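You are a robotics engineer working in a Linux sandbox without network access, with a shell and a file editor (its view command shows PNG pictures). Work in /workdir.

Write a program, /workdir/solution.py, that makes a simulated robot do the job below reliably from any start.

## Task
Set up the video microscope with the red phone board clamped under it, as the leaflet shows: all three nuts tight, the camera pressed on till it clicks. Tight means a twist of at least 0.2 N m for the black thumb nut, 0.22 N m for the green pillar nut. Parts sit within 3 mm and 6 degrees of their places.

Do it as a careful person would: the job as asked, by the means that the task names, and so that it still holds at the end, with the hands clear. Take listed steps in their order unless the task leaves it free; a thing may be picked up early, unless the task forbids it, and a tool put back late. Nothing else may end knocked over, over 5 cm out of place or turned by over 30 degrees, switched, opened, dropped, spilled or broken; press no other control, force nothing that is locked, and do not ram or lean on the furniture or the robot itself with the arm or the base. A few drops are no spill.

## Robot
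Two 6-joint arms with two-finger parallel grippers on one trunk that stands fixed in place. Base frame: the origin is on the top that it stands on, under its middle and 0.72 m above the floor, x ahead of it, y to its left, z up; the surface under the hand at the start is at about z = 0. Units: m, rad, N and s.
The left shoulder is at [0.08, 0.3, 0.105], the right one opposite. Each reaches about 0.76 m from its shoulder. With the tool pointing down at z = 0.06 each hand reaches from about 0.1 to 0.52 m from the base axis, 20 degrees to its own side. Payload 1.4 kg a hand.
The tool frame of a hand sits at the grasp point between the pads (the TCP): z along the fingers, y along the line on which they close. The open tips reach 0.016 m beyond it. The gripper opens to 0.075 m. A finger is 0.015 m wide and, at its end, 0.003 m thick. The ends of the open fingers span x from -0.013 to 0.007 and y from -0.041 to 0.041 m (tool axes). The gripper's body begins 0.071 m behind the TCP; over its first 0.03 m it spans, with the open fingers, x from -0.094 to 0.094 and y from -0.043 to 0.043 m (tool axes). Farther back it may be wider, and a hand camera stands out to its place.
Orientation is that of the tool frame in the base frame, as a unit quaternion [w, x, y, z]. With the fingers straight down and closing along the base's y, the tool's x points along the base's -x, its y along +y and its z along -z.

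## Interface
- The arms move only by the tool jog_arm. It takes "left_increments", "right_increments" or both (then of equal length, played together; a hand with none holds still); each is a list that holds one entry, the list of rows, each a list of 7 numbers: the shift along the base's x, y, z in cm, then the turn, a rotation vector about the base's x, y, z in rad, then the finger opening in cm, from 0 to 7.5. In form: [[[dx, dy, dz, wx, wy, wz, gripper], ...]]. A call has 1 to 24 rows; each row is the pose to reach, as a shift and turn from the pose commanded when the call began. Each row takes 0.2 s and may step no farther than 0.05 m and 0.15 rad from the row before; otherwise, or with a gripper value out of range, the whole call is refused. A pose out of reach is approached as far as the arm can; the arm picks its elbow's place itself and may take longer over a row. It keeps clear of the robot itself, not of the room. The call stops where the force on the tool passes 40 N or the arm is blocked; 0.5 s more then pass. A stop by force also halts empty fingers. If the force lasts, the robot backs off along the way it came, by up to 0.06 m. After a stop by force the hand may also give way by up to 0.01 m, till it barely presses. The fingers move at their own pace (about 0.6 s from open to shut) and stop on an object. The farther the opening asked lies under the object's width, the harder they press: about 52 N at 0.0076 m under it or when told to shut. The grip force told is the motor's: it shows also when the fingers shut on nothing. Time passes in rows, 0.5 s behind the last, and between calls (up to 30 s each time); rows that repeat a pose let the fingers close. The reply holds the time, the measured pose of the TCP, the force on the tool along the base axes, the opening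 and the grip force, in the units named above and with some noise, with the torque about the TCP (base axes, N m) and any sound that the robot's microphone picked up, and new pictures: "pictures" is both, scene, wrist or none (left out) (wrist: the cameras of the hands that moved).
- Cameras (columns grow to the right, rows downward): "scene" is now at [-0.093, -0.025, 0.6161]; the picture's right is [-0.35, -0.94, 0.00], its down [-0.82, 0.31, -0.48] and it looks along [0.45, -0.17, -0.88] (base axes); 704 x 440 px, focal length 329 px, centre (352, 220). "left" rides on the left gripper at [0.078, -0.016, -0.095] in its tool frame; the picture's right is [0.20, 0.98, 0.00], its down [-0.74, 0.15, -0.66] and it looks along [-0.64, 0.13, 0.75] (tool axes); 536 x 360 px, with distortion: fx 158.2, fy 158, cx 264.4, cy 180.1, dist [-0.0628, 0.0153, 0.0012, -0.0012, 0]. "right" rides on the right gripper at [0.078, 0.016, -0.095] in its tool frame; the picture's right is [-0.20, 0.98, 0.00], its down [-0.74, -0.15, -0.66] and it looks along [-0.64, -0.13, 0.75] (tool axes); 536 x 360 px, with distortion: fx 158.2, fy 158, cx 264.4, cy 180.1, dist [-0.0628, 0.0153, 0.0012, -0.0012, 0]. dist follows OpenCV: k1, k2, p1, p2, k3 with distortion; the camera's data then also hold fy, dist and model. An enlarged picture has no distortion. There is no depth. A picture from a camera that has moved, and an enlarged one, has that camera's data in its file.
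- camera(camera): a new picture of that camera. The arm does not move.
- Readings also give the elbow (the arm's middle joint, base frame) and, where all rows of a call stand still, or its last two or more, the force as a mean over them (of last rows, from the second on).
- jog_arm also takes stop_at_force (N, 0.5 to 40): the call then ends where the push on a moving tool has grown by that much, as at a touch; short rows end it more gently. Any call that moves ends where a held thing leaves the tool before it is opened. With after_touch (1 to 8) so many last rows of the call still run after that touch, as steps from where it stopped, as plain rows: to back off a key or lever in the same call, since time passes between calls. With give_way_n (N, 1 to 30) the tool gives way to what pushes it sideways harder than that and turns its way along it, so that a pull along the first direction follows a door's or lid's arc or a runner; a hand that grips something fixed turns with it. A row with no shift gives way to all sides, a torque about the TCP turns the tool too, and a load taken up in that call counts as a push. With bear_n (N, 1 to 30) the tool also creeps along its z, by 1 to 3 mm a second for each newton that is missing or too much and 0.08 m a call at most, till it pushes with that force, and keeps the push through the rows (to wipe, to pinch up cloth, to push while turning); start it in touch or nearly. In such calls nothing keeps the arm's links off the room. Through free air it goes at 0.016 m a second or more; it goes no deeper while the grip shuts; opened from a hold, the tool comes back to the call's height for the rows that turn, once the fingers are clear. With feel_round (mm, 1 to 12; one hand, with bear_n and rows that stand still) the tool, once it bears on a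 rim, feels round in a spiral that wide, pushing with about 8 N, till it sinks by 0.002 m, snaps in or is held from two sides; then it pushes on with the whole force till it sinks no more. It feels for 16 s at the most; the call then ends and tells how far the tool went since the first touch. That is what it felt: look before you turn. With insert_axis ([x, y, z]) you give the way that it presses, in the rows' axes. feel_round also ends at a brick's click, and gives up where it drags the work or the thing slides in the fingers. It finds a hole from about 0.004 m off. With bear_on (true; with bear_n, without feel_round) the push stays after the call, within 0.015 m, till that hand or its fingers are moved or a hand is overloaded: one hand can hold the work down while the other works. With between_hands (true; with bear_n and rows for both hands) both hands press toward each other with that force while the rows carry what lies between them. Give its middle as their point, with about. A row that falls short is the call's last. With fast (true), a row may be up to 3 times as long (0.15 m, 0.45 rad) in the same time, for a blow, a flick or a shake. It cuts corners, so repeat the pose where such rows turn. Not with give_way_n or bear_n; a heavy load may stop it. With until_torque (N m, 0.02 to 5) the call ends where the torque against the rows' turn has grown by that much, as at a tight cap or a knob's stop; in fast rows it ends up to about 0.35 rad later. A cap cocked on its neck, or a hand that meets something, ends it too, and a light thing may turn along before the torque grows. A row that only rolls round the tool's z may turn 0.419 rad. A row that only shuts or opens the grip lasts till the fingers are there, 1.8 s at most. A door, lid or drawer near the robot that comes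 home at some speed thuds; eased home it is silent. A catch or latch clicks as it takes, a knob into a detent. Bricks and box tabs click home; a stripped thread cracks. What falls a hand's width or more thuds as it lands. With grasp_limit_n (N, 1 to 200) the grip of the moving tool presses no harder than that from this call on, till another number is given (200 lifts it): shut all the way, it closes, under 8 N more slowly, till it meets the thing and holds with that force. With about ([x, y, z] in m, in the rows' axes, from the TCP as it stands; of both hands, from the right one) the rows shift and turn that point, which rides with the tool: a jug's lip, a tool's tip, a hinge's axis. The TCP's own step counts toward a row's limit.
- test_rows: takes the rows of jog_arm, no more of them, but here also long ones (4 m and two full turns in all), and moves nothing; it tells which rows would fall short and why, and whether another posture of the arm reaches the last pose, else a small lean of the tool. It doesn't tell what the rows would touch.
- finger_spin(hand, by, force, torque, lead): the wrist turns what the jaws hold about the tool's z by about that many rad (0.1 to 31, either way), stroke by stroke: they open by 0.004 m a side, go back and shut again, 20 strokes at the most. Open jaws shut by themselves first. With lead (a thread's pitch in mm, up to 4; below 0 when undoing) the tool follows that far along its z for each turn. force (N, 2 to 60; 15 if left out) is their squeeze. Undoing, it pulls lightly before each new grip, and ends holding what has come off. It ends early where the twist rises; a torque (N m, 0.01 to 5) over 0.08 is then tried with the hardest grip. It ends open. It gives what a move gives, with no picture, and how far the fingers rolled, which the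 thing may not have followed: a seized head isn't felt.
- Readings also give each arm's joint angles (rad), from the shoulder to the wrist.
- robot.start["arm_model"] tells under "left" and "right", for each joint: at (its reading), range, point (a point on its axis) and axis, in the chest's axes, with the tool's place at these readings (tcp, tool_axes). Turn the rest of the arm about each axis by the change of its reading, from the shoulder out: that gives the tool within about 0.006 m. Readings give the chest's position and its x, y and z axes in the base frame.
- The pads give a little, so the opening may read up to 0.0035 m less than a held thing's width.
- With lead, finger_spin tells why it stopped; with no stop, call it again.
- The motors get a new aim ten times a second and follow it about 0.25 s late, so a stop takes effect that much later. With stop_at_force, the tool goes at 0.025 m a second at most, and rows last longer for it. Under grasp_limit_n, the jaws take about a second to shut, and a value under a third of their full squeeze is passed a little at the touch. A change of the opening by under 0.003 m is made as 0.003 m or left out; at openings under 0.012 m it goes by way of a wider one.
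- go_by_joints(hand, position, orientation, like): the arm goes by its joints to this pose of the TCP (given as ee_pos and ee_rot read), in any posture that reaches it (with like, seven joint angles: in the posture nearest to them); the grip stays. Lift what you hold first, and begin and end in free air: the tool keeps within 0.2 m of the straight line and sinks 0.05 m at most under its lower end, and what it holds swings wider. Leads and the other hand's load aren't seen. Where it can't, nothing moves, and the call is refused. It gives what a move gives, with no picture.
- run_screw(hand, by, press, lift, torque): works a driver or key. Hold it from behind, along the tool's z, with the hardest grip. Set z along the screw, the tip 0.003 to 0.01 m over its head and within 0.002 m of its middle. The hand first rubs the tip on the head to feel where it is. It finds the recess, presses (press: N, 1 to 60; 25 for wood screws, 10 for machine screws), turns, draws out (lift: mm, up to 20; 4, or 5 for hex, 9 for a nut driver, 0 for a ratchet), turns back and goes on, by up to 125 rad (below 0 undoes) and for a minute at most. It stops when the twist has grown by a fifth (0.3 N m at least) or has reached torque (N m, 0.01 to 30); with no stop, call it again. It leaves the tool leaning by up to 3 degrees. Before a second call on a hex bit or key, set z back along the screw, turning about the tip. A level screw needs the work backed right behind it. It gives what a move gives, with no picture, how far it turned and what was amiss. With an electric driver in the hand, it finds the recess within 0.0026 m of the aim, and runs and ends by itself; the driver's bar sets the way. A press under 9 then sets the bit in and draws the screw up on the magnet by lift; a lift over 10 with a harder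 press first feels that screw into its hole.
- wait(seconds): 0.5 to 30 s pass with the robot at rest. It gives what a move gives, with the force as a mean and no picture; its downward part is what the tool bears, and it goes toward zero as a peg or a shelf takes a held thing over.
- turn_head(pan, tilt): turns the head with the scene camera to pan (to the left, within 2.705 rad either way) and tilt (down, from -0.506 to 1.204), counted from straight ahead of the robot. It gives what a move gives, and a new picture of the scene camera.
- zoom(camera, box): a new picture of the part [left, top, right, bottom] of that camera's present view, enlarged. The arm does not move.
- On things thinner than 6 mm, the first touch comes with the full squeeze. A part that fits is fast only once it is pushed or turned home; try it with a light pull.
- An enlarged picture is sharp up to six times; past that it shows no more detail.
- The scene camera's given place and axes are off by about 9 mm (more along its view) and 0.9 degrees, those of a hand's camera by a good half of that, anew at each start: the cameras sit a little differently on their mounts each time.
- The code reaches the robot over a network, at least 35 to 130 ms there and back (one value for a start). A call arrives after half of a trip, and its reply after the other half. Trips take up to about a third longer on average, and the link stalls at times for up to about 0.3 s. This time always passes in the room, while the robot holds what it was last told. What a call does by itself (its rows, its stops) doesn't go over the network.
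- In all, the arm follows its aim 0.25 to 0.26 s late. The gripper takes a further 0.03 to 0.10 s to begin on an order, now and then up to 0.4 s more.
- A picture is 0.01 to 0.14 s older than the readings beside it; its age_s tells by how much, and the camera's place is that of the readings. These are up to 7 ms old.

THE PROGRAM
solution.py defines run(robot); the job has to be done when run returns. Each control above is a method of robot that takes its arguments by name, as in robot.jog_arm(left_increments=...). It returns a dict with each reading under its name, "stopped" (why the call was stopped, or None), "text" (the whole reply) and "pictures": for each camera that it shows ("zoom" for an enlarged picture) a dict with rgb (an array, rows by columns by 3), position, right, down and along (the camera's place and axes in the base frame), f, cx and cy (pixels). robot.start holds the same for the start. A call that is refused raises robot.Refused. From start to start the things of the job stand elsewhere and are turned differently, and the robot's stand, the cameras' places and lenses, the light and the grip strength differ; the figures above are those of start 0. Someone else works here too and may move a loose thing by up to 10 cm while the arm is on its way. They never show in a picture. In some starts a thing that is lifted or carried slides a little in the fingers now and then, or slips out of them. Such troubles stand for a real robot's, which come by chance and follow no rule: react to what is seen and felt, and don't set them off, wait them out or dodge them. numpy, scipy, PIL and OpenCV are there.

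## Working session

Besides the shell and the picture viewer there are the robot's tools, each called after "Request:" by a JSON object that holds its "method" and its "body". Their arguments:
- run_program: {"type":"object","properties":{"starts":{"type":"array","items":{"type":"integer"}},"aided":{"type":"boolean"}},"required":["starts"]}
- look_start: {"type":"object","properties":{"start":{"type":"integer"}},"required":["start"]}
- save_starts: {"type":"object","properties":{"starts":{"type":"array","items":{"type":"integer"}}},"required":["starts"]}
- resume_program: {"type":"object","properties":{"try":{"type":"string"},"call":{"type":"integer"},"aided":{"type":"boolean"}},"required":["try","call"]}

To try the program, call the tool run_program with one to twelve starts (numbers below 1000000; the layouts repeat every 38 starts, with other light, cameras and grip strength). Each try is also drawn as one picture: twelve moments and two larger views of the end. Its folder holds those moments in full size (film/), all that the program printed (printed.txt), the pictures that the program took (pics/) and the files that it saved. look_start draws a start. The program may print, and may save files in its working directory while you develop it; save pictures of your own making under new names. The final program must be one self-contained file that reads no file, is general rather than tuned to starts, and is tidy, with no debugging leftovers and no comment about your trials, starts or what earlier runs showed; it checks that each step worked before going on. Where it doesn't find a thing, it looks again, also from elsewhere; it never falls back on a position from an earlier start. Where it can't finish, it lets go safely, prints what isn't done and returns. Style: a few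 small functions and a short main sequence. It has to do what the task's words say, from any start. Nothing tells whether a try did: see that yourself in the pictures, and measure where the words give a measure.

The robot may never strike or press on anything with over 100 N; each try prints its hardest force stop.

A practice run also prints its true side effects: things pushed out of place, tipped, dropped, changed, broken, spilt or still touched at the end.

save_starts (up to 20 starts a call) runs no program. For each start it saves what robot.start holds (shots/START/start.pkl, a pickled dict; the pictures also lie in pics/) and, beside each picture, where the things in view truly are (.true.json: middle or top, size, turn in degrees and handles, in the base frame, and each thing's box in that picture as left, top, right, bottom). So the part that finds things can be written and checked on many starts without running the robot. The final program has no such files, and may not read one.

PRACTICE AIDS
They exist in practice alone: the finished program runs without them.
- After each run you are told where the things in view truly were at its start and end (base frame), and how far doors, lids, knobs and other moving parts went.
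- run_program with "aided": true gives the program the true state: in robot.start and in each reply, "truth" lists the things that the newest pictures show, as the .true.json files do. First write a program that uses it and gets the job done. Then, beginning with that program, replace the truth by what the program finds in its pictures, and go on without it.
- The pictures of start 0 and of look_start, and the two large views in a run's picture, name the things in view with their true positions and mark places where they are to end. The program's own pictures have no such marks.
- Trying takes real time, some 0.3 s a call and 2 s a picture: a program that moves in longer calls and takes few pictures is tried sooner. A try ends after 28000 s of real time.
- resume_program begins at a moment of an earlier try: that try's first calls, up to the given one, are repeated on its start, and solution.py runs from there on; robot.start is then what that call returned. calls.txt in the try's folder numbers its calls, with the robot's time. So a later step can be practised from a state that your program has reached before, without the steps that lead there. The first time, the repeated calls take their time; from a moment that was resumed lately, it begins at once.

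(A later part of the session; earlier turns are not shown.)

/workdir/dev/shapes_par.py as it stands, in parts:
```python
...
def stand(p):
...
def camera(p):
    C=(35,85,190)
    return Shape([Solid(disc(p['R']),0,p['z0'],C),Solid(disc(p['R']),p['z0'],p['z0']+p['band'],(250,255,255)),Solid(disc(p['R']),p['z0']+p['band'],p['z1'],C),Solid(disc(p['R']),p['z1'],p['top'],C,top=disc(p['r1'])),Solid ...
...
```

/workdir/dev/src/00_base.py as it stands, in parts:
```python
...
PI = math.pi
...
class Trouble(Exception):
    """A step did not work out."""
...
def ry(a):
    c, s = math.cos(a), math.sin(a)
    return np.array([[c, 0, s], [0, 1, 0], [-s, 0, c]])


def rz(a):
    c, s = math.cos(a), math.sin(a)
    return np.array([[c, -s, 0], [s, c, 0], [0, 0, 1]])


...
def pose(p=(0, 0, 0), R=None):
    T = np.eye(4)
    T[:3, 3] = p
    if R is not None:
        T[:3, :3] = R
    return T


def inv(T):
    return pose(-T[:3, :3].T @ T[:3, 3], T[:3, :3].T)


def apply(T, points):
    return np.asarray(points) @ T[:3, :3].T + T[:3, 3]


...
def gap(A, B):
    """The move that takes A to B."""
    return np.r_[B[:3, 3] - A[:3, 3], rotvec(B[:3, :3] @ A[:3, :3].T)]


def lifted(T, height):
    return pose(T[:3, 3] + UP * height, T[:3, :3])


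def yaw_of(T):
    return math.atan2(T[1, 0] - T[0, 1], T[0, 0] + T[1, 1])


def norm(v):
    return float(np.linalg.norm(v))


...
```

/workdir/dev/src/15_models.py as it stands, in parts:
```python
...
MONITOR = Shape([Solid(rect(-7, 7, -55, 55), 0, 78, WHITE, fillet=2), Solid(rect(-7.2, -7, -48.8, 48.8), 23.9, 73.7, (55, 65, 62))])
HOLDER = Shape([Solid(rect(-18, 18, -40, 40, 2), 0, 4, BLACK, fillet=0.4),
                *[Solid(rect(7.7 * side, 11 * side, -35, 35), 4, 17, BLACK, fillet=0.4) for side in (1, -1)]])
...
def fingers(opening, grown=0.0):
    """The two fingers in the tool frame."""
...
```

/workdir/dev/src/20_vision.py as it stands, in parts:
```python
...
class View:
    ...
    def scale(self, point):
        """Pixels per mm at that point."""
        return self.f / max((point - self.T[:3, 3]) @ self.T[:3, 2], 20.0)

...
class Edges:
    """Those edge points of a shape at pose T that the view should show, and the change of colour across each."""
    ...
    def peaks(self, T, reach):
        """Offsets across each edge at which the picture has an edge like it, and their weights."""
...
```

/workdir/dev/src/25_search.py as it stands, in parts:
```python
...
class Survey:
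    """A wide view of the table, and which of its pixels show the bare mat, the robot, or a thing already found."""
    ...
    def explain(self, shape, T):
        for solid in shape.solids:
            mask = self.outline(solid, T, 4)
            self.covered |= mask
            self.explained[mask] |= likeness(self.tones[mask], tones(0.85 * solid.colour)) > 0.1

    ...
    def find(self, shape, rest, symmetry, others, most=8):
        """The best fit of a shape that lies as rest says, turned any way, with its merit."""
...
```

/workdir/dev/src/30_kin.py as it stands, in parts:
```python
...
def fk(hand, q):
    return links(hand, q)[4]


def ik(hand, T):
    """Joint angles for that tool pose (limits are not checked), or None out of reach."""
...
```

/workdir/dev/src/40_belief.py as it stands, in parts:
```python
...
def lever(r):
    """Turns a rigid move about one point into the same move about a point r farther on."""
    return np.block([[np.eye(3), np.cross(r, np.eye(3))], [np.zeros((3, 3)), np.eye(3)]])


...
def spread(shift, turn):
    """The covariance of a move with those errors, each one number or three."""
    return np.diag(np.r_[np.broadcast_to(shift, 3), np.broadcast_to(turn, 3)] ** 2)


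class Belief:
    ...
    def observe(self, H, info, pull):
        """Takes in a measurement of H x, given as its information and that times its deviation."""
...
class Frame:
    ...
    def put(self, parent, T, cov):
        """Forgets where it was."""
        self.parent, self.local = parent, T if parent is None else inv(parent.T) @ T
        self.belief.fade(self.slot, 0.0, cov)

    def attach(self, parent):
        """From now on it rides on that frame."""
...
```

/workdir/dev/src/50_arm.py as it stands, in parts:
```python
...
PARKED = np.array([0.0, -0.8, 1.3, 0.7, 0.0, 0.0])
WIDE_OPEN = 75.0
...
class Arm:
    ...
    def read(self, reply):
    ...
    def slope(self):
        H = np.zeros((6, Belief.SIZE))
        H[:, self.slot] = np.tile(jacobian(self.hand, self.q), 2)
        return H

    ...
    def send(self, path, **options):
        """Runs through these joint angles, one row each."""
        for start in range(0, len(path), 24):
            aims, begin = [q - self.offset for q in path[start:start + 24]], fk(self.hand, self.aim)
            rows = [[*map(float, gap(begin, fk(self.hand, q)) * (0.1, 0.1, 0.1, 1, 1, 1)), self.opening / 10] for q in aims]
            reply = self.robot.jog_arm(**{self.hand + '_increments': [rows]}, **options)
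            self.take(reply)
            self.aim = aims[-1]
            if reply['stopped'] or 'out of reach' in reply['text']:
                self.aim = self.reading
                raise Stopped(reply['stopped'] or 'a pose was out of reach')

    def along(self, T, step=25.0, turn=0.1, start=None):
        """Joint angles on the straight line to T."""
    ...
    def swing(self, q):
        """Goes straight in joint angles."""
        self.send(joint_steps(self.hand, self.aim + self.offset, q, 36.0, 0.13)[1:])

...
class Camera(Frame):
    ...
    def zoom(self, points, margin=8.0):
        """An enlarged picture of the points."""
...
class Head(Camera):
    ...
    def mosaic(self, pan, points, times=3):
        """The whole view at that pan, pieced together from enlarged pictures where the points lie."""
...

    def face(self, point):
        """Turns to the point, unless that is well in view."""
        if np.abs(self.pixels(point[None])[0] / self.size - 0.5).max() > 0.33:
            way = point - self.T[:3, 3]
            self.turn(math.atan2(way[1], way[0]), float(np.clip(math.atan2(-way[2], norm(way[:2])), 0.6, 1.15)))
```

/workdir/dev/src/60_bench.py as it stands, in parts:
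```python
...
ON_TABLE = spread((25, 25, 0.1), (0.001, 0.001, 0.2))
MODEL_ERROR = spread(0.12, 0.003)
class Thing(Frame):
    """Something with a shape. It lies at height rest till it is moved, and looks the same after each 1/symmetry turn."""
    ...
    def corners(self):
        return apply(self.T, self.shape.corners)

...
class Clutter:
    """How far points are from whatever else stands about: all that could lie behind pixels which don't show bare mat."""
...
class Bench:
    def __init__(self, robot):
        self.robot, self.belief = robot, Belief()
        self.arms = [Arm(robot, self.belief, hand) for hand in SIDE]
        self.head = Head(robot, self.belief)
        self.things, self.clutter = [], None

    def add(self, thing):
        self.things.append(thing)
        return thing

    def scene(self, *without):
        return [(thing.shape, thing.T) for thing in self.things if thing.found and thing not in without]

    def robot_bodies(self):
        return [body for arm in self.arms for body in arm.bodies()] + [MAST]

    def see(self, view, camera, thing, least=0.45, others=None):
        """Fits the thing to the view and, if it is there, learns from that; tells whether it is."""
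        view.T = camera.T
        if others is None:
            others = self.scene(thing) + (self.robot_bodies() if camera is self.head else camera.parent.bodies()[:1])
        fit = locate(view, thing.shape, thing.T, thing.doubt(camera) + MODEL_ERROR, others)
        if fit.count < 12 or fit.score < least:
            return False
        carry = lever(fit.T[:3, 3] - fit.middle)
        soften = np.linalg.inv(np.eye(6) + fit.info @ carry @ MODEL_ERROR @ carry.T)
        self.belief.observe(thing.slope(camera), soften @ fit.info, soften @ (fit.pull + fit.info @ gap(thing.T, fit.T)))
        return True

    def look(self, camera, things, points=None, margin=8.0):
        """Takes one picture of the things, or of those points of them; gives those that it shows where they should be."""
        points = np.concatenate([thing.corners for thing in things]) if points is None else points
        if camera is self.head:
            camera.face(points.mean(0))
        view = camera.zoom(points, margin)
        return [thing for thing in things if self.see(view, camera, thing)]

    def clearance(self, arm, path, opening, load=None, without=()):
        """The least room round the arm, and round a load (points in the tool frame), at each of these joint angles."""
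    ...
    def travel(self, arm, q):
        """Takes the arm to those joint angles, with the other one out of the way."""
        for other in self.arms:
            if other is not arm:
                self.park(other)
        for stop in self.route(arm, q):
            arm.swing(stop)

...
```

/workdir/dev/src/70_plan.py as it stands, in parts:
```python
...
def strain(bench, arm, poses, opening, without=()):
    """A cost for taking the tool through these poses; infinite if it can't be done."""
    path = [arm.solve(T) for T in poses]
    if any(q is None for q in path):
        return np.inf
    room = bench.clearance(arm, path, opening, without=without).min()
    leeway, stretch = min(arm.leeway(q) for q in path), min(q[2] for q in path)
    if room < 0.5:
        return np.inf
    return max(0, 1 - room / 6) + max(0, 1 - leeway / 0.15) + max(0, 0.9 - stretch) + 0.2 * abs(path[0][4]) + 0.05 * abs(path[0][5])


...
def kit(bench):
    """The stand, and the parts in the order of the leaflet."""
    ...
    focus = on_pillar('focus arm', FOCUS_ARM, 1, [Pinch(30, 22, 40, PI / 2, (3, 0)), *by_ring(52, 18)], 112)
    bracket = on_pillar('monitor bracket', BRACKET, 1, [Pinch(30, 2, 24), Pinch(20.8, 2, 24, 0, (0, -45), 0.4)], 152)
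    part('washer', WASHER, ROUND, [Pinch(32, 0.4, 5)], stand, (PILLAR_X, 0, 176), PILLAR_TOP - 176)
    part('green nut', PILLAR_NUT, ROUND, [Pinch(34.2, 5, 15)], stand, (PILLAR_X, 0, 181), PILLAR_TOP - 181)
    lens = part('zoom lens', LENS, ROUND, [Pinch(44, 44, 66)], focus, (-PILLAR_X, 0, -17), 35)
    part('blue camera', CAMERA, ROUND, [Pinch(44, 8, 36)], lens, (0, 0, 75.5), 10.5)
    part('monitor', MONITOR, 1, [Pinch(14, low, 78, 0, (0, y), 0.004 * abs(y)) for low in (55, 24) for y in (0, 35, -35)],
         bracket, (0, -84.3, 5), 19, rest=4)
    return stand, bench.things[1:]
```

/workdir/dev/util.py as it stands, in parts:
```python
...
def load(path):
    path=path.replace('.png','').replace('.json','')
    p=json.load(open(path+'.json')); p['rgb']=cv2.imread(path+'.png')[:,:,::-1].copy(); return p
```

View /workdir/start0/pics/000_scene.png

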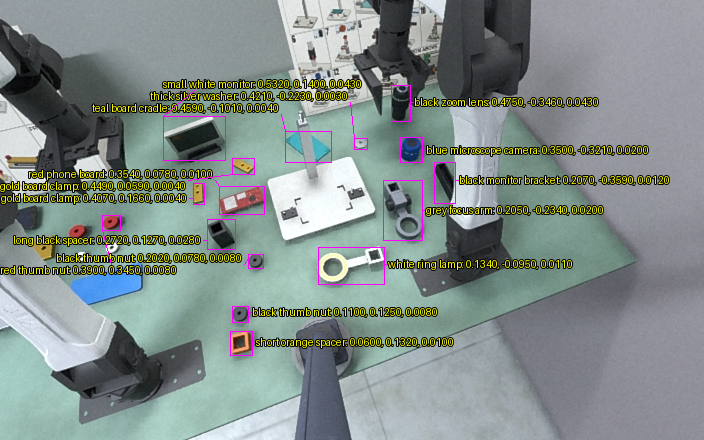

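```bash
cd /workdir && cat dev/exp/e12.py dev/lib.py dev/truth.py dev/mock.py dev/t_plan.py dev/t_find.py dev/build.py; cat dev/stands.json; ls runs/013_start1 runs/013_start1/pics | head -50
```

```text
import pickle
def tool(p,yaw=0,tilt=0): return pose(p,rz(yaw)@ry(PI-tilt))
def run(robot):
    b=Belief(); arms=[Arm(robot,b,h) for h in SIDE]; head=Head(robot,b); out={'truth':list(robot.start.get('truth',[])),'views':[],'fingers':[]}
    for a in arms:
        p=a.T[:3,3]; path=[]; T=a.T
        for z,t in ((135,0.05),(175,0.2),(220,0.38),(290,0.65)):
            U=tool((p[0],p[1],z),0,t); path+=a.along(U,start=T); T=U
        a.send(path)
        a.swing(PARKED)
    grid=np.array([(x,y,z) for x in range(-50,800,25) for y in range(-850,700,25) for z in (0,80)],float)
    for pan in (0.5,-0.6):
        head.turn(pan,1.0); v=head.mosaic(grid)
        out['views'].append(dict(rgb=cv2.imencode('.png',v.rgb.astype('u1'))[1],f=v.f,centre=v.centre,T=v.T,q=[a.q for a in arms]))
        r=robot.camera(camera='scene'); out['truth']+=r.get('truth',[])
    pickle.dump(out,open('log.pkl','wb'))
import glob, pickle, json, sys, os
sys.path.insert(0,'/workdir/dev')
for _f in sorted(glob.glob('/workdir/dev/src/*.py')): exec(compile(open(_f).read(),_f,'exec'))
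from mont import mont
from util import load
np.set_printoptions(precision=2,suppress=True,linewidth=170)
def overlay(view,items,others=(),up=1,gamma=1):
    im=np.clip(255*(np.clip(view.rgb,0,255)/255)**gamma,0,255).astype('u1')[:,:,::-1].copy()
    if up!=1: im=cv2.resize(im,None,fx=up,fy=up,interpolation=cv2.INTER_CUBIC)
    for k,(shape,T) in enumerate(items):
        e=Edges(view,shape,T,[it for j,it in enumerate(items) if j!=k]+list(others))
        if len(e.local)==0: continue
        px,off,w=e.peaks(T,5); good=(w*np.exp(-0.5*(off/1.3)**2)).max(1)>0.3
        for u,g in zip(px,good):
            u=(u+0.5)*up-0.5
            cv2.circle(im,(int(round(u[0])),int(round(u[1]))),0 if up==1 else 1,(0,255,0) if g else (0,0,255),-1)
    return im
def shift_search(view,shape,T,others=(),rng=40):
    e=Edges(view,shape,T,others,most=150); px,_=e.jacobian(T)
    g=np.arange(-rng,rng+1,2.0); S=np.stack(np.meshgrid(g,g),-1).reshape(-1,2)
    r=e.response(px[:,None]+S[None],2.0,1.5); sc=(r*r/(1+r*r)).mean(0); return S[sc.argmax()],sc.max()
def bundle(make,par,obs,free,its=4,par_sig=2.0,reach=5,verbose=True):
    """obs: list of [views, T, prior, cov, others]; fits poses and parameters"""
    par=dict(par); par0=dict(par)
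    for it in range(its):
        sh=make(par); D=[]
        for k in free:
            q=dict(par); q[k]+=1e-4; s2=make(q); D.append((s2.points-sh.points)/1e-4 if s2.points.shape==sh.points.shape else sh.points*0)
        D=np.array(D); n=len(free); H=np.eye(n)/par_sig**2; g=np.array([(par0[k]-par[k]) for k in free])/par_sig**2; sc=[]
        for o in obs:
            views,T,prior,cov,others=o
            f=refine(views,sh,T,prior,cov,others,(reach,)); o[1]=T=f.T; sc.append(f.score)
            A=np.zeros((6+n,6+n)); b=np.zeros(6+n); A[:6,:6]=np.linalg.inv(cov); b[:6]=A[:6,:6]@gap(T,prior)
            for v in views:
                e=Edges(v,sh,T,others,most=2000)
                if len(e.local)<6: continue
                px,off,w=e.peaks(T,reach+3); _,J=e.jacobian(T); sig=max(1.0,reach/2*0.7**it)
                like=w*np.exp(-0.5*(off/sig)**2); share=like/(like.sum(1,keepdims=True)+0.12)
                Jp=np.einsum('ni,kni->nk',J[:,:3]@T[:3,:3],D[:,e.rows]); F=np.c_[J,Jp]
                A+=(F.T*share.sum(1))@F/2; b+=F.T@(share*off).sum(1)/2
            K=A[6:,:6]@np.linalg.inv(A[:6,:6]); H+=A[6:,6:]-K@A[:6,6:]; g+=b[6:]-K@b[:6]
        d=np.linalg.solve(H,g)
        for k,x in zip(free,d): par[k]+=x
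    sd=np.sqrt(np.diag(np.linalg.inv(H)))
    if verbose: print(' '.join(f'{k}={par[k]:.2f}'+(f'({s:.1f})' if s>0.1 else '') for k,s in zip(free,sd)),'| scores',np.round(sc,2))
    return par
TRUTH={'teal board cradle':('cradle',90,(0,0)),'red phone board':('board',90,(0,0)),'gold board clamp':('clamp',-90,(0,-1.5)),'black thumb nut':('nut',0,(0,0)),'green pillar nut':('green',0,(0,0)),
'thick silver washer':('washer',0,(0,0)),'long black spacer':('long',0,(0,0)),'short orange spacer':('short',0,(0,0)),'white ring lamp':('lamp',90,(-48.5,0)),'grey focus arm':('focus',90,(-47,0)),
'black monitor bracket':('bracket',90,(0,-64)),'black zoom lens':('lens',0,(0,0)),'blue microscope camera':('camera',0,(0,0)),'small white monitor':('monitor',90,(0,0)),'microscope base':('stand',90,(25,0))}
def truth_pose(t):
    n,dy,m=TRUTH[t['name']]; R=rz(math.radians(t['yaw']+dy)); p=1000*np.array(t['centre'],float); p[2]=1000*t['foot_top_z'][0]
    return n,pose(p-R@[m[0],m[1],0],R)
# offline bench from a saved start (no pictures used); stand from dev/stands.json
exec(open('/workdir/dev/truth.py').read())
NAMES={'teal cradle':'cradle','red phone board':'board','gold clamp':'clamp','thumb nut':'nut','long spacer':'long','ring lamp':'lamp','orange spacer':'short','focus arm':'focus','monitor bracket':'bracket','washer':'washer','green nut':'green','zoom lens':'lens','blue camera':'camera','monitor':'monitor','stand':'stand','monitor holder':'holder'}
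def short(p): return NAMES[p.name.replace('left ','').replace('right ','')]
class NoClutter:
    def distance(s,p): return np.full(len(p),100.)
class Rob: pass
def mock(n,standT):
    r=Rob(); r.start=pickle.load(open(f'/workdir/shots/{n}/start.pkl','rb')); b=Bench(r); b.clutter=NoClutter(); stand,parts=kit(b)
    for a in b.arms: a.reading=a.aim=PARKED.copy()
    T={}
    for f in glob.glob(f'/workdir/shots/{n}/pics/*.true.json'):
        for t in json.load(open(f))['things']:
            if t['name'] in TRUTH: T[t['name'],tuple(t['centre'])]=truth_pose(t)
    T=list(T.values()); stand.local=standT; stand.found=True
    for p in parts:
        for k,(nm,U) in enumerate(T):
            if nm==short(p): p.local=U; p.found=True; T.pop(k); break
    return b,stand,parts
exec(open('/workdir/dev/lib.py').read()); exec(open('/workdir/dev/mock.py').read())
import time
ST=json.load(open('dev/stands.json'))
for n in map(int,sys.argv[1:]):
    x,y,_=ST[str(n)]; b,stand,parts=mock(n,pose((x,y,0))); t0=time.time(); out=[]
    for p in parts:
        plans=seatings(b,p,p.seat); best=best_pick(b,p,plans) if p.found else None
        def d(pl): return f"{pl.arm.hand[0]}{p.pinches.index(pl.pinch)}t{math.degrees(math.asin(-pl.grasp[2,0])):.0f}"+(f"d{pl.drop:.0f}" if pl.drop else '')+f"={pl.cost:.1f}"
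        out.append(short(p)+':'+(d(best) if best else f'[NOPICK {d(plans[0])}]' if plans else '[NOSEAT]'))
        p.local=p.seat.T; p.found=True
    print(n,(x,y),f'{time.time()-t0:.0f}s',' '.join(out),flush=True)
exec(open('/workdir/dev/lib.py').read()); exec(open('/workdir/dev/truth.py').read())
import time
KIT={'stand':(STAND,0,1),'cradle':(CRADLE,0,2),'board':(BOARD,8,1),'short':(SHORT_SPACER,0,4),'camera':(CAMERA,0,99),'green':(PILLAR_NUT,0,99),'clamp':(CLAMP,0,1),'clamp2':(CLAMP,0,1),'lamp':(LAMP,0,1),'monitor':(MONITOR,4,1),'focus':(FOCUS_ARM,0,1),'bracket':(BRACKET,0,1),'lens':(LENS,0,99),'long':(LONG_SPACER,0,4),'nut':(THUMB_NUT,0,99),'nut2':(THUMB_NUT,0,99),'washer':(WASHER,0,99)}
class FakeArm(Arm):
    def __init__(s,hand,q): s.hand,s.reading,s.errors,s.width=hand,q,np.zeros(12),75
for run in sys.argv[1:]:
    o=pickle.load(open(run+'/log.pkl','rb')); S=[]
    for v in o['views']:
        V=View(dict(rgb=cv2.imdecode(v['rgb'],1),f=v['f'],cx=v['centre'][0]+.5,cy=v['centre'][1]+.5,position=[0,0,0],right=[1,0,0],down=[0,1,0],along=[0,0,1]),v['T'])
        bodies=[b for h,q in zip(SIDE,v['q']) for b in FakeArm(h,q).bodies()]+[MAST]
        S.append(Survey(V,bodies))
    truth=[truth_pose(t) for t in o['truth'] if t['name'] in TRUTH]; found=[]
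    for name,(shape,z,sym) in KIT.items():
        t0=time.time(); res=[s.find(shape,pose((0,0,z)),sym,found+bodies) for s in S]; m,f=max(res,key=lambda r:r[0])
        if f is None: print(name,'none'); continue
        found.append((shape,f.T))
        if name=='monitor': found.append((HOLDER,lifted(f.T,-4)))
        for s in S:
            for it in found[-2:]: s.explain(*it)
        tt=[T for n,T in truth if n==name.rstrip('2')]; e=min((gap(T,f.T) for T in tt),key=lambda g:norm(g[:3])) if tt else np.r_[f.T[:3,3],0,0,yaw_of(f.T)]
        nxt=max(s.find(shape,pose((0,0,z)),sym,found+bodies)[0] for s in S) if name not in('clamp','nut') else 0
        print(f'{name:8} merit',np.round([r[0] for r in res],2),f'next {nxt:.2f} score {f.score:.2f} err',e[:3].round(0),round((math.degrees(e[5])+180/sym)%(360/sym)-180/sym),f'{time.time()-t0:.1f}s')
    ims=[]
    for s in S:
        im=overlay(s.view,found); im[s.robot]//=2; im[s.mat&~s.robot,0]=0; ims.append(cv2.resize(im,None,fx=.4,fy=.4,interpolation=cv2.INTER_AREA))
    cv2.imwrite('m.png',np.hstack(ims))
"""build.py [experiment.py ...]: solution.py = dev/src/*.py (+ experiment files, which may redefine run)"""
import glob, sys
text=''.join(open(f).read() for f in sorted(glob.glob('/workdir/dev/src/*.py'))).rstrip()+'\n'
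for f in sys.argv[1:]: text+='\n\n'+open(f).read()
compile(text,'solution.py','exec'); open('/workdir/solution.py','w').write(text); print(len(text.split('\n')),'lines')
{"0": [272.0, -97.0, -1], "1": [258, -352, 0], "2": [281.0, -116.0, 1], "3": [286.0, -87.0, 0], "4": [280.0, -133.0, 0], "5": [180.0, -186.0, 0], "6": [279.0, -88.0, -1], "7": [285.0, -194.0, 0], "8": [270.0, -77.0, 0], "9": [287.0, -95.0, -1], "10": [269.0, -87.0, 0], "11": [271.0, 7.0, 0], "12": [277.0, 16.0, 0], "13": [251.0, -80.0, 0], "14": [258.0, -88.0, 0], "15": [291.0, 13.0, 0], "16": [285.0, 105.0, 0], "17": [265.0, -86.0, 1], "18": [278.0, -104.0, 0], "19": [277.0, 113.0, 0]}runs/013_start1:
calls.txt
film
film.png
log.pkl
pics
printed.txt
solution.py

runs/013_start1/pics:
000_left.json
000_left.png
000_right.json
000_right.png
000_scene.json
000_scene.png
006_scene.json
006_scene.png
007_zoom.json
007_zoom.png
008_zoom.json
008_zoom.png
009_zoom.json
009_zoom.png
010_zoom.json
010_zoom.png
011_zoom.json
011_zoom.png
012_zoom.json
012_zoom.png
013_zoom.json
013_zoom.png
014_zoom.json
014_zoom.png
015_zoom.json
015_zoom.png
016_scene.json
016_scene.png
017_scene.json
017_scene.png
018_zoom.json
018_zoom.png
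019_zoom.json
019_zoom.png
020_zoom.json
020_zoom.png
021_zoom.json
021_zoom.png
022_zoom.json
022_zoom.png
```

```bash
cd /workdir && python3 - <<'EOF'
import re
p='dev/src/70_plan.py'; s=open(p).read()
s=s.replace("""    room = bench.clearance(arm, path, opening, without=without).min()
""","""    room = bench.clearance(arm, [ik(arm.hand, lifted(T, 2.0)) if T[2, 3] < 60 else q for T, q in zip(poses, path)], opening, without=without).min()
""")
open(p,'w').write(s)
EOF
cat > dev/src/80_survey.py <<'EOF'
# ---------------------------------------------------------------- getting to know the bench

SEARCH_ORDER = 'stand', 'cradle', 'board', 'orange', 'camera', 'green', 'clamp', 'lamp', 'monitor', 'focus', 'bracket', 'lens', 'long', 'thumb', 'washer'


def rise(arm):
    """Takes a hand from where it starts up and back over its own foot."""
    (x, y, _), path, T = arm.T[:3, 3], [], arm.T
    for height, tilt in ((135, 0.05), (175, 0.2), (220, 0.38), (290, 0.65)):
        start, T = T, pose((x, y, height), ry(PI - tilt))
        path += arm.along(T, start=start)
    arm.send(path)
    arm.swing(PARKED)


def spot(bench, thing, surveys):
    """Looks for the thing in these wide views; tells whether it is found."""
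    others = bench.scene(thing) + bench.robot_bodies()
    merit, fit, survey = max(((*s.find(thing.shape, pose((0, 0, thing.rest)), thing.symmetry, others), s) for s in surveys),
                             key=lambda found: found[0])
    if merit < 0.15:
        return False
    thing.put(None, pose((*fit.T[:2, 3], thing.rest), rz(yaw_of(fit.T))), ON_TABLE)
    thing.found = True
    for s in surveys:
        s.explain(thing.shape, fit.T)
    thing.survey = survey
    return True


def survey_table(bench):
    head = bench.head
    surveys = [Survey(head.mosaic(pan, TABLE_GRID), bench.robot_bodies()) for pan in (0.5, -0.6)]
    order = [thing for word in SEARCH_ORDER for thing in bench.things if word in thing.name and (word != 'monitor' or thing.name == word)]
    for thing in order:
        if not spot(bench, thing, surveys):
            raise Trouble(f'the {thing.name} is not to be seen')
        if thing.name == 'monitor':
            holder = bench.add(Thing(bench.belief, 'monitor holder', HOLDER))
            holder.put(None, lifted(thing.T, -thing.rest), ON_TABLE)
            holder.found, holder.survey = True, thing.survey
            for s in surveys:
                s.explain(HOLDER, holder.T)
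    neck = head.parent.local
    for thing in bench.things:
        head.parent.local = thing.survey.view.told
        thing.put(head, thing.T if False else head.T @ inv(thing.survey.first) @ thing.T, spread(0, 0)) if False else None
    head.parent.local = neck
    bench.clutter = Clutter(surveys)
EOF
```

```text
(no output)
```

```bash
cd /workdir && python3 - <<'EOF'
p='dev/src/60_bench.py'; s=open(p).read()
s=s.replace("""        if fit.count < 12 or fit.score < least:
            return False
        carry = lever(fit.T[:3, 3] - fit.middle)
        soften = np.linalg.inv(np.eye(6) + fit.info @ carry @ MODEL_ERROR @ carry.T)
        self.belief.observe(thing.slope(camera), soften @ fit.info, soften @ (fit.pull + fit.info @ gap(thing.T, fit.T)))
        return True
""","""        return fit.count >= 12 and fit.score >= least and self.learn(camera, thing, fit)

    def learn(self, camera, thing, fit):
        carry = lever(fit.T[:3, 3] - fit.middle)
        soften = np.linalg.inv(np.eye(6) + fit.info @ carry @ MODEL_ERROR @ carry.T)
        self.belief.observe(thing.slope(camera), soften @ fit.info, soften @ (fit.pull + fit.info @ gap(thing.T, fit.T)))
        return True
""")
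s=s.replace("""        self.things, self.clutter = [], None
""","""        self.things, self.clutter = [], None
        self.jaws = Thing(self.belief, 'fingers', None)
""")
open(p,'w').write(s)
p='dev/src/50_arm.py'; s=open(p).read()
s=s.replace("""    def face(self, point):""","""    def recall(self, view):
        \"\"\"Takes the head to stand as it did for that view.\"\"\"
        self.parent.local = view.told
        view.T = self.T

    def face(self, point):""")
open(p,'w').write(s)
EOF
cat > dev/src/80_survey.py <<'EOF'
# ---------------------------------------------------------------- getting to know the bench

def rise(arm):
    """Takes a hand from where it starts up and back over its own foot."""
    (x, y, _), path, T = arm.T[:3, 3], [], arm.T
    for height, tilt in ((135, 0.05), (175, 0.2), (220, 0.38), (290, 0.65)):
        start, T = T, pose((x, y, height), ry(PI - tilt))
        path += arm.along(T, start=start)
    arm.send(path)
    arm.swing(PARKED)


def spot(bench, thing, surveys):
    """Looks for the thing in these wide views, of which the last is the newest; tells whether it is found."""
    head, finds = bench.head, []
    for survey in surveys:
        head.recall(survey.view)
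        merit, fit = survey.find(thing.shape, pose((0, 0, thing.rest)), thing.symmetry, bench.scene(thing) + bench.robot_bodies())
        finds.append((merit, fit, survey))
    merit, fit, survey = max(finds, key=lambda find: find[0])
    thing.found = merit > 0.15
    if thing.found:
        head.recall(survey.view)
        thing.put(None, pose((*fit.T[:2, 3], thing.rest), rz(yaw_of(fit.T))), ON_TABLE)
        bench.learn(head, thing, fit)
    for survey in surveys:
        head.recall(survey.view)
        if thing.found:
            survey.explain(thing.shape, thing.T)
    return thing.found


def survey_table(bench):
    """Finds the stand and all parts, the easiest first, and maps what else stands about."""
    surveys = [Survey(bench.head.mosaic(pan, TABLE_GRID), bench.robot_bodies()) for pan in (0.5, -0.6)]
    for thing in sorted(bench.things, key=lambda thing: thing.plainness):
        if not spot(bench, thing, surveys):
            raise Trouble(f'the {thing.name} is not to be seen')
    bench.clutter = Clutter(surveys)


def see_fingers(bench, arm, camera):
    jaws = bench.jaws
    jaws.shape = fingers(round(arm.width, 1))
    jaws.put(arm, arm.T, spread(0.1, 0.001))
    tips = apply(arm.T, jaws.shape.corners[jaws.shape.corners[:, 2] > -30])
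    if camera is bench.head:
        camera.face(tips.mean(0))
    others = [body for body in bench.robot_bodies() if body[0] is not fingers(round(arm.width), 1.5)] if camera is bench.head else []
    return bench.see(camera.zoom(tips), camera, jaws, 0.35, others)


def viewpoints(bench, arm, stand, count):
    """Unlike joint angles, all in free air, at which the hand's camera has the stand before it."""
    choices = []
    for q in np.random.default_rng(0).uniform((-1.4, -0.5, 0.9, 0, -0.6, -1.2), (1.4, 0.7, 2.2, 1.3, 0.6, 1.2), (3000, 6)):
        T = fk(arm.hand, q)
        x, y, z = apply(inv(T @ arm.camera.local), stand.middle)
        if 110 < T[2, 3] < 260 and T[2, 2] < -0.5 and abs(x) < 0.7 * z and abs(y) < 0.45 * z:
            choices.append((norm((x, y, z)), q))
    choices = [q for _, q in sorted(choices, key=lambda choice: choice[0])[:150]]
    choices = [q for q, room in zip(choices, bench.clearance(arm, choices, WIDE_OPEN)) if room > 38][:40]
    chosen = choices[:1]
    while len(chosen) < count:
        chosen.append(max(choices, key=lambda q: min(norm(q - other) for other in chosen)))
    return chosen


def calibrate(bench, stand):
    """Learns where the hands and cameras truly are, from views of the stand and of the fingers."""
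    bench.look(bench.head, [stand])
    for arm in bench.arms:
        see_fingers(bench, arm, arm.camera)
        for q in viewpoints(bench, arm, stand, 4):
            bench.travel(arm, q)
            bench.look(arm.camera, [stand])
            see_fingers(bench, arm, arm.camera)
EOF
python3 - <<'EOF'
p='/workdir/dev/src/70_plan.py'; s=open(p).read()
s=s.replace("    return stand, bench.things[1:]\n","""    parts = bench.things[1:]
    holder = bench.add(Thing(bench.belief, 'monitor holder', HOLDER, 2))
    return stand, parts
""")
open(p,'w').write(s)
EOF
sed -n 1,30p runs/013_start1/calls.txt; cat runs/013_start1/printed.txt | head
```

```text
1 2.3 s jog_arm
2 4.5 s jog_arm
3 6.6 s jog_arm
4 8.8 s jog_arm
5 10.7 s turn_head
6 10.8 s zoom
7 10.8 s zoom
8 10.9 s zoom
9 11.0 s zoom
10 11.1 s zoom
11 11.2 s zoom
12 11.2 s zoom
13 11.3 s zoom
14 11.4 s zoom
15 11.7 s camera
16 13.5 s turn_head
17 13.6 s zoom
18 13.6 s zoom
19 13.7 s zoom
20 13.8 s zoom
21 13.9 s zoom
22 14.0 s zoom
23 14.1 s zoom
24 14.1 s zoom
25 14.2 s zoom
26 14.5 s camera
```

```bash
cd /workdir && python3 - <<'EOF'
p='/workdir/dev/src/70_plan.py'; s=open(p).read()
s=s.replace("""    parts = bench.things[1:]
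    holder = bench.add(Thing(bench.belief, 'monitor holder', HOLDER, 2))
    return stand, parts
""","    return stand, bench.things[1:]\n")
open(p,'w').write(s)
p='/workdir/dev/src/80_survey.py'; s=open(p).read()
a=s.index('def survey_table'); b=s.index('def viewpoints')
s=s[:a]+'''def survey_table(bench, stand):
    """Finds the stand and all parts, the coloured and the large ones first, and maps what else stands about."""
    surveys = [Survey(bench.head.mosaic(pan, TABLE_GRID), bench.robot_bodies()) for pan in (0.5, -0.6)]
    for thing in sorted(bench.things, key=lambda t: (t is not stand, np.ptp(t.shape.solids[0].colour) < 60, -t.shape.radius)):
        if not spot(bench, thing, surveys):
            raise Trouble(f'the {thing.name} is not to be seen')
        if thing.shape is MONITOR:
            holder = bench.add(Thing(bench.belief, 'monitor holder', HOLDER, 2))
            holder.put(thing, lifted(thing.T, -thing.rest), spread(0.5, 0.005))
            holder.attach(None)
            mark(bench, holder, surveys)
    bench.clutter = Clutter(surveys)


def see_fingers(bench, arm):
    """Learns how the hand's camera sits from a picture of the fingers."""
    jaws = bench.jaws
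    jaws.shape = fingers(round(arm.width, 1))
    jaws.put(arm, arm.T, spread(0.1, 0.001))
    return bench.see(arm.camera.zoom(jaws.corners[jaws.shape.corners[:, 2] > -50]), arm.camera, jaws, 0.35, [])


'''+s[b:]
s=s.replace("see_fingers(bench, arm, arm.camera)","see_fingers(bench, arm)")
a=s.index('def spot'); b=s.index('def survey_table')
s=s[:a]+'''def mark(bench, thing, surveys):
    thing.found = True
    for survey in surveys:
        bench.head.recall(survey.view)
        survey.explain(thing.shape, thing.T)


def spot(bench, thing, surveys):
    """Looks for the thing in these wide views, of which the last is the newest; tells whether it is found."""
    finds = []
    for survey in surveys:
        bench.head.recall(survey.view)
        merit, fit = survey.find(thing.shape, pose((0, 0, thing.rest)), thing.symmetry, bench.scene(thing) + bench.robot_bodies())
        finds.append((merit, fit, survey))
    merit, fit, survey = max(finds, key=lambda find: find[0])
    if merit > 0.15:
        bench.head.recall(survey.view)
        thing.put(None, pose((*fit.T[:2, 3], thing.rest), rz(yaw_of(fit.T))), ON_TABLE)
        bench.learn(bench.head, thing, fit)
        mark(bench, thing, surveys)
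    return merit > 0.15


'''+s[b:]
open(p,'w').write(s)
EOF
cat > dev/exp/dbg.py <<'EOF'
# ---- development instrumentation
import pickle, time, base64, zlib, traceback, sys
np.set_printoptions(precision=2,suppress=True,linewidth=200)
class D: calls=0; log=open('dbg.txt','w'); n=0; pics=True; truth={}; t=0; bench=None; last=None
def L(*a): print(f'[{D.calls} {D.t:.0f}s]',*a,file=D.log,flush=True)
class Spy:
    def __init__(s,r): s.__dict__['r']=r
    def __getattr__(s,k):
        f=getattr(s.r,k)
        if not callable(f) or k=='Refused': return f
        def g(**kw):
            o=f(**kw); D.calls+=1; D.t=o.get('time',D.t)
            if k!='zoom': D.last=o
            if o.get('stopped') or (k!='zoom' and any(w in o['text'] for w in ('sound','out of reach','click','thud','crack'))): L('TEXT',k,o.get('stopped'),'|',[l for l in o['text'].split('\n') if not l.startswith(('left_','right_','chest','head','time'))])
            return o
        return g
def overlay(view,items,others=()):
    im=np.clip(view.rgb,0,255).astype('u1')[:,:,::-1].copy()
    for k,(shape,T) in enumerate(items):
        e=Edges(view,shape,T,[it for j,it in enumerate(items) if j!=k]+list(others))
        if len(e.local)==0: continue
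        px,off,w=e.peaks(T,5); good=(w*np.exp(-0.5*(off/1.3)**2)).max(1)>0.3
        for u,g in zip(px,good): cv2.circle(im,(int(round(u[0])),int(round(u[1]))),1,(0,255,0) if g else (0,0,255),-1)
    return im
def fmt(g): return '('+' '.join(f'{v:.1f}' for v in g[:3])+' | '+' '.join(f'{math.degrees(v):.1f}' for v in g[3:])+')'
_locate=locate
def locate(view,shape,T,cov,others):
    f=_locate(view,shape,T,cov,others); D.fit=(f,T,cov,others); return f
_see=Bench.see
def see(self,view,camera,thing,*a,**k):
    before=inv(camera.T)@thing.T; T0=thing.T
    ok=_see(self,view,camera,thing,*a,**k); f,T,cov,others=D.fit; D.n+=1
    L(f'see#{D.n} {camera.name[0]} {thing.name}: {"ok" if ok else "NO"} sc {f.score:.2f} n {f.count} moved',fmt(gap(T,f.T)),'sd',fmt(np.sqrt(np.diag(cov))),f'px/mm {view.scale(thing.middle):.1f}')
    if D.pics:
        im=overlay(view,[(thing.shape,f.T)],others); cv2.putText(im,f'{D.n} {thing.name} {f.score:.2f}',(4,16),0,0.55,(255,0,255),2); cv2.imwrite(f's{D.n:04d}.jpg',im,[1,85])
    return ok
Bench.see=see
_find=Survey.find
def find(self,*a,**k):
    m,f=_find(self,*a,**k); L(f'  find merit {m:.2f}',f.T[:3,3].round() if f else None); return m,f
Survey.find=find
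TRUTH={'teal board cradle':('cradle',90,(0,0)),'red phone board':('board',90,(0,0)),'gold board clamp':('clamp',-90,(0,-1.5)),'black thumb nut':('thumb',0,(0,0)),'green pillar nut':('green',0,(0,0)),
'thick silver washer':('washer',0,(0,0)),'long black spacer':('long',0,(0,0)),'short orange spacer':('orange',0,(0,0)),'white ring lamp':('lamp',90,(-48.5,0)),'grey focus arm':('focus',90,(-47,0)),
'black monitor bracket':('bracket',90,(0,-64)),'black zoom lens':('lens',0,(0,0)),'blue microscope camera':('camera',0,(0,0)),'small white monitor':('monitor',90,(0,0))}
def truth_pose(t):
    n,dy,m=TRUTH[t['name']]; R=rz(math.radians(t['yaw']+dy)); p=1000*np.array(t['centre'],float); p[2]=1000*t['foot_top_z'][0]
    return n,pose(p-R@[m[0],m[1],0],R)
def key_of(p): return next((k for k in ('holder','cradle','board','clamp','thumb','green','washer','long','orange','lamp','focus','bracket','lens','camera','monitor') if k in p.name),'')
def compare(bench,things):
    tr=[truth_pose(t) for t in bench.robot.camera(camera='scene').get('truth',[]) if t['name'] in TRUTH]
    for p in things:
        c=[T for n,T in tr if n==key_of(p)]
        if c:
            T=min(c,key=lambda T:norm(T[:3,3]-p.T[:3,3])); e=gap(T,p.T); s=2*PI/p.symmetry; e[5]=(yaw_of(p.T)-yaw_of(T)+s/2)%s-s/2; e[3:5]=0
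            L('TRUTH',p.name,'at',T[:3,3].round(),'err',fmt(e))
SHAPES={k:v for k,v in globals().items() if isinstance(v,Shape)}
def save(name,state):
    import io
    class P(pickle.Pickler):
        def persistent_id(s,o):
            if isinstance(o,Spy): return 'robot'
            if isinstance(o,Shape): return next((k for k,v in SHAPES.items() if v is o),'STAND')
            if isinstance(o,dict) and 'rgb' in o: return ('lens',{k:(v if k!='rgb' else v.shape) for k,v in o.items()})
            if isinstance(o,Clutter): return ('clutter',o.height.astype('u1'))
            if type(o).__module__==Bench.__module__ and False: return None
            if isinstance(o,type) and o.__module__==Bench.__module__: return ('class',o.__name__)
    f=io.BytesIO(); P(f,2).dump(state); open(f'ck_{name}_{D.calls}.z','wb').write(zlib.compress(f.getvalue())); L('CHECKPOINT',name,D.calls)
def restore(robot,blob):
    import io
    cache={}
    class U(pickle.Unpickler):
        def persistent_load(s,i):
            if i=='robot': return robot
            if isinstance(i,str): return SHAPES[i]
            if i[0]=='class': return globals()[i[1]]
            if i[0]=='lens': return dict(i[1],rgb=np.zeros(i[1]['rgb'],'u1'))
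            c=Clutter.__new__(Clutter); c.height=i[1].astype(int); c.room=c.CELL*ndimage.distance_transform_edt(np.arange(c.COUNT[2])>=c.height[...,None]).astype(np.float32); return c
    return U(io.BytesIO(zlib.decompress(base64.b64decode(blob)))).load()
def errs(bench):
    for a in bench.arms: L(a.hand,'joint err mrad',(a.errors[:6]*1000).round(),'sd',(1000*np.sqrt(np.diag(bench.belief.P)[a.slot][:6])).round(),'cam',a.camera.local[:3,3])
    L('head',fmt(gap(np.eye(4),bench.head.local)))
EOF
cat > dev/exp/e14.py <<'EOF'
def run(robot):
    robot=Spy(robot); bench=Bench(robot); stand,parts=kit(bench)
    try:
        for a in bench.arms: rise(a)
        _S=Survey.__init__; out=[]
        def init(s,view,bodies):
            _S(s,view,bodies); out.append(dict(rgb=cv2.imencode('.jpg',view.rgb.astype('u1')[:,:,::-1],[1,97])[1],f=view.f,centre=view.centre,T=view.told,q=[a.q for a in bench.arms]))
            tr=robot.camera(camera='scene').get('truth',[]); out[-1]['truth']=tr; pickle.dump(out,open('views.pkl','wb'))
        Survey.__init__=init
        survey_table(bench,stand); errs(bench); compare(bench,parts)
        cv2.imwrite('clutter.png',np.clip(bench.clutter.height*25,0,255).astype('u1')[::-1,::-1])
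        calibrate(bench,stand); errs(bench); compare(bench,parts)
        save('cal',(bench,stand,parts))
    except Exception: L(traceback.format_exc()); print(traceback.format_exc()[-600:])
EOF
python3 dev/build.py dev/exp/dbg.py dev/exp/e14.py
```

```text
1427 lines
```

Request:
{"method": "run_program", "body": {"starts": [0], "aided": true}}

```text
start 0: the program ran to its end; ended at 20 s after 26 calls; force stops 0; side effects: none; picture: runs/014_start0/film.png
truly, at the start (base frame, m): teal board cradle middle [0.459, -0.101, 0.004], turned -153.0 degrees; red phone board middle [0.354, 0.078, 0.01], turned -87.0 degrees; gold board clamp middle [0.449, 0.059, 0.004], turned -140.0 degrees; gold board clamp middle [0.407, 0.166, 0.004], turned -5.0 degrees; long black spacer middle [0.272, 0.127, 0.028], turned 99.0 degrees; short orange spacer middle [0.06, 0.132, 0.01], turned -96.0 degrees; white ring lamp middle [0.134, -0.095, 0.011], turned 176.0 degrees; grey focus arm middle [0.205, -0.234, 0.02], turned -90.0 degrees; black zoom lens middle [0.475, -0.346, 0.043], turned -148.0 degrees; black monitor bracket middle [0.207, -0.359, 0.012], turned -4.0 degrees; thick silver washer middle [0.421, -0.223, 0.003], turned 121.0 degrees; small white monitor middle [0.532, 0.14, 0.043], turned -81.0 degrees; black thumb nut middle [0.202, 0.078, 0.008], turned -40.0 degrees; black thumb nut middle [0.11, 0.125, 0.008], turned 57.0 degrees; blue microscope camera middle [0.35, -0.321, 0.02], turned -67.0 degrees; red thumb nut middle [0.39, 0.345, 0.008], turned -90.0 degrees
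truly, at the end (base frame, m): teal board cradle middle [0.459, -0.101, 0.004], turned -153.0 degrees; red phone board middle [0.354, 0.078, 0.01], turned -87.0 degrees; gold board clamp middle [0.449, 0.059, 0.004], turned -140.0 degrees; gold board clamp middle [0.407, 0.166, 0.004], turned -5.0 degrees; long black spacer middle [0.272, 0.127, 0.028], turned 99.0 degrees; short orange spacer middle [0.06, 0.132, 0.01], turned -96.0 degrees; white ring lamp middle [0.134, -0.095, 0.011], turned 176.0 degrees; grey focus arm middle [0.205, -0.234, 0.02], turned -90.0 degrees; black zoom lens middle [0.475, -0.346, 0.043], turned -148.0 degrees; black monitor bracket middle [0.207, -0.359, 0.012], turned -4.0 degrees; thick silver washer middle [0.421, -0.223, 0.003], turned 121.0 degrees; small white monitor middle [0.532, 0.14, 0.043], turned -81.0 degrees; black thumb nut middle [0.202, 0.078, 0.008], turned -40.0 degrees; black thumb nut middle [0.11, 0.125, 0.008], turned 57.0 degrees; blue microscope camera middle [0.35, -0.321, 0.02], turned -67.0 degrees; green pillar nut middle [0.217, -0.459, 0.008], turned 144.0 degrees
Traceback (most recent call last):
  File "solution.py", line 1422, in run
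    survey_table(bench,stand); errs(bench); compare(bench,parts)
    ~~~~~~~~~~~~^^^^^^^^^^^^^
  File "solution.py", line 1286, in survey_table
    raise Trouble(f'the {thing.name} is not to be seen')
<run_path>.Trouble: the ring lamp is not to be seen
```

```bash
cd /workdir && head -40 runs/014_start0/dbg.txt; python3 - <<'EOF'
import pickle,cv2,numpy as np
o=pickle.load(open('/workdir/runs/014_start0/views.pkl','rb'))
ims=[cv2.imdecode(v['rgb'],1) for v in o]; print(ims[0].shape)
cv2.imwrite('/workdir/m.png',cv2.resize(ims[1],None,fx=.6,fy=.6,interpolation=cv2.INTER_AREA))
EOF
```

```text
[26 17s]   find merit 0.57 [274. -97.   8.]
[26 17s]   find merit 0.56 [271. -96.   4.]
[26 17s]   find merit 0.51 [ 453. -111.    0.]
[26 17s]   find merit 0.50 [ 457. -110.    0.]
[26 17s]   find merit 0.39 [350.  70.   7.]
[26 17s]   find merit 0.39 [352.  71.   8.]
[26 17s]   find merit 0.45 [ 343. -330.   -3.]
[26 17s]   find merit 0.43 [ 344. -328.   -1.]
[26 17s]   find merit 0.61 [445.  47.  -1.]
[26 17s]   find merit 0.59 [445.  49.  -1.]
[26 17s]   find merit 0.60 [407. 156.  -1.]
[26 17s]   find merit 0.59 [408. 157.  -1.]
[26 17s]   find merit 0.00 None
[26 17s]   find merit 0.72 [ 206. -464.    2.]
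[26 17s]   find merit 0.47 [ 59. 128.  -0.]
[26 17s]   find merit 0.52 [ 60. 129.  -1.]
[26 17s]   find merit 0.26 [ 134. -361.   -1.]
[26 17s]   find merit 0.28 [ 136. -359.   -0.]
[26 17s]   find merit 0.04 [679. 363.   1.]
[26 17s]   find merit 0.01 [ 392. -643.   -3.]
[26 17s] Traceback (most recent call last):
  File "solution.py", line 1422, in run
    survey_table(bench,stand); errs(bench); compare(bench,parts)
    ~~~~~~~~~~~~^^^^^^^^^^^^^
  File "solution.py", line 1286, in survey_table
    raise Trouble(f'the {thing.name} is not to be seen')
<run_path>.Trouble: the ring lamp is not to be seen

(1320, 2112, 3)
```

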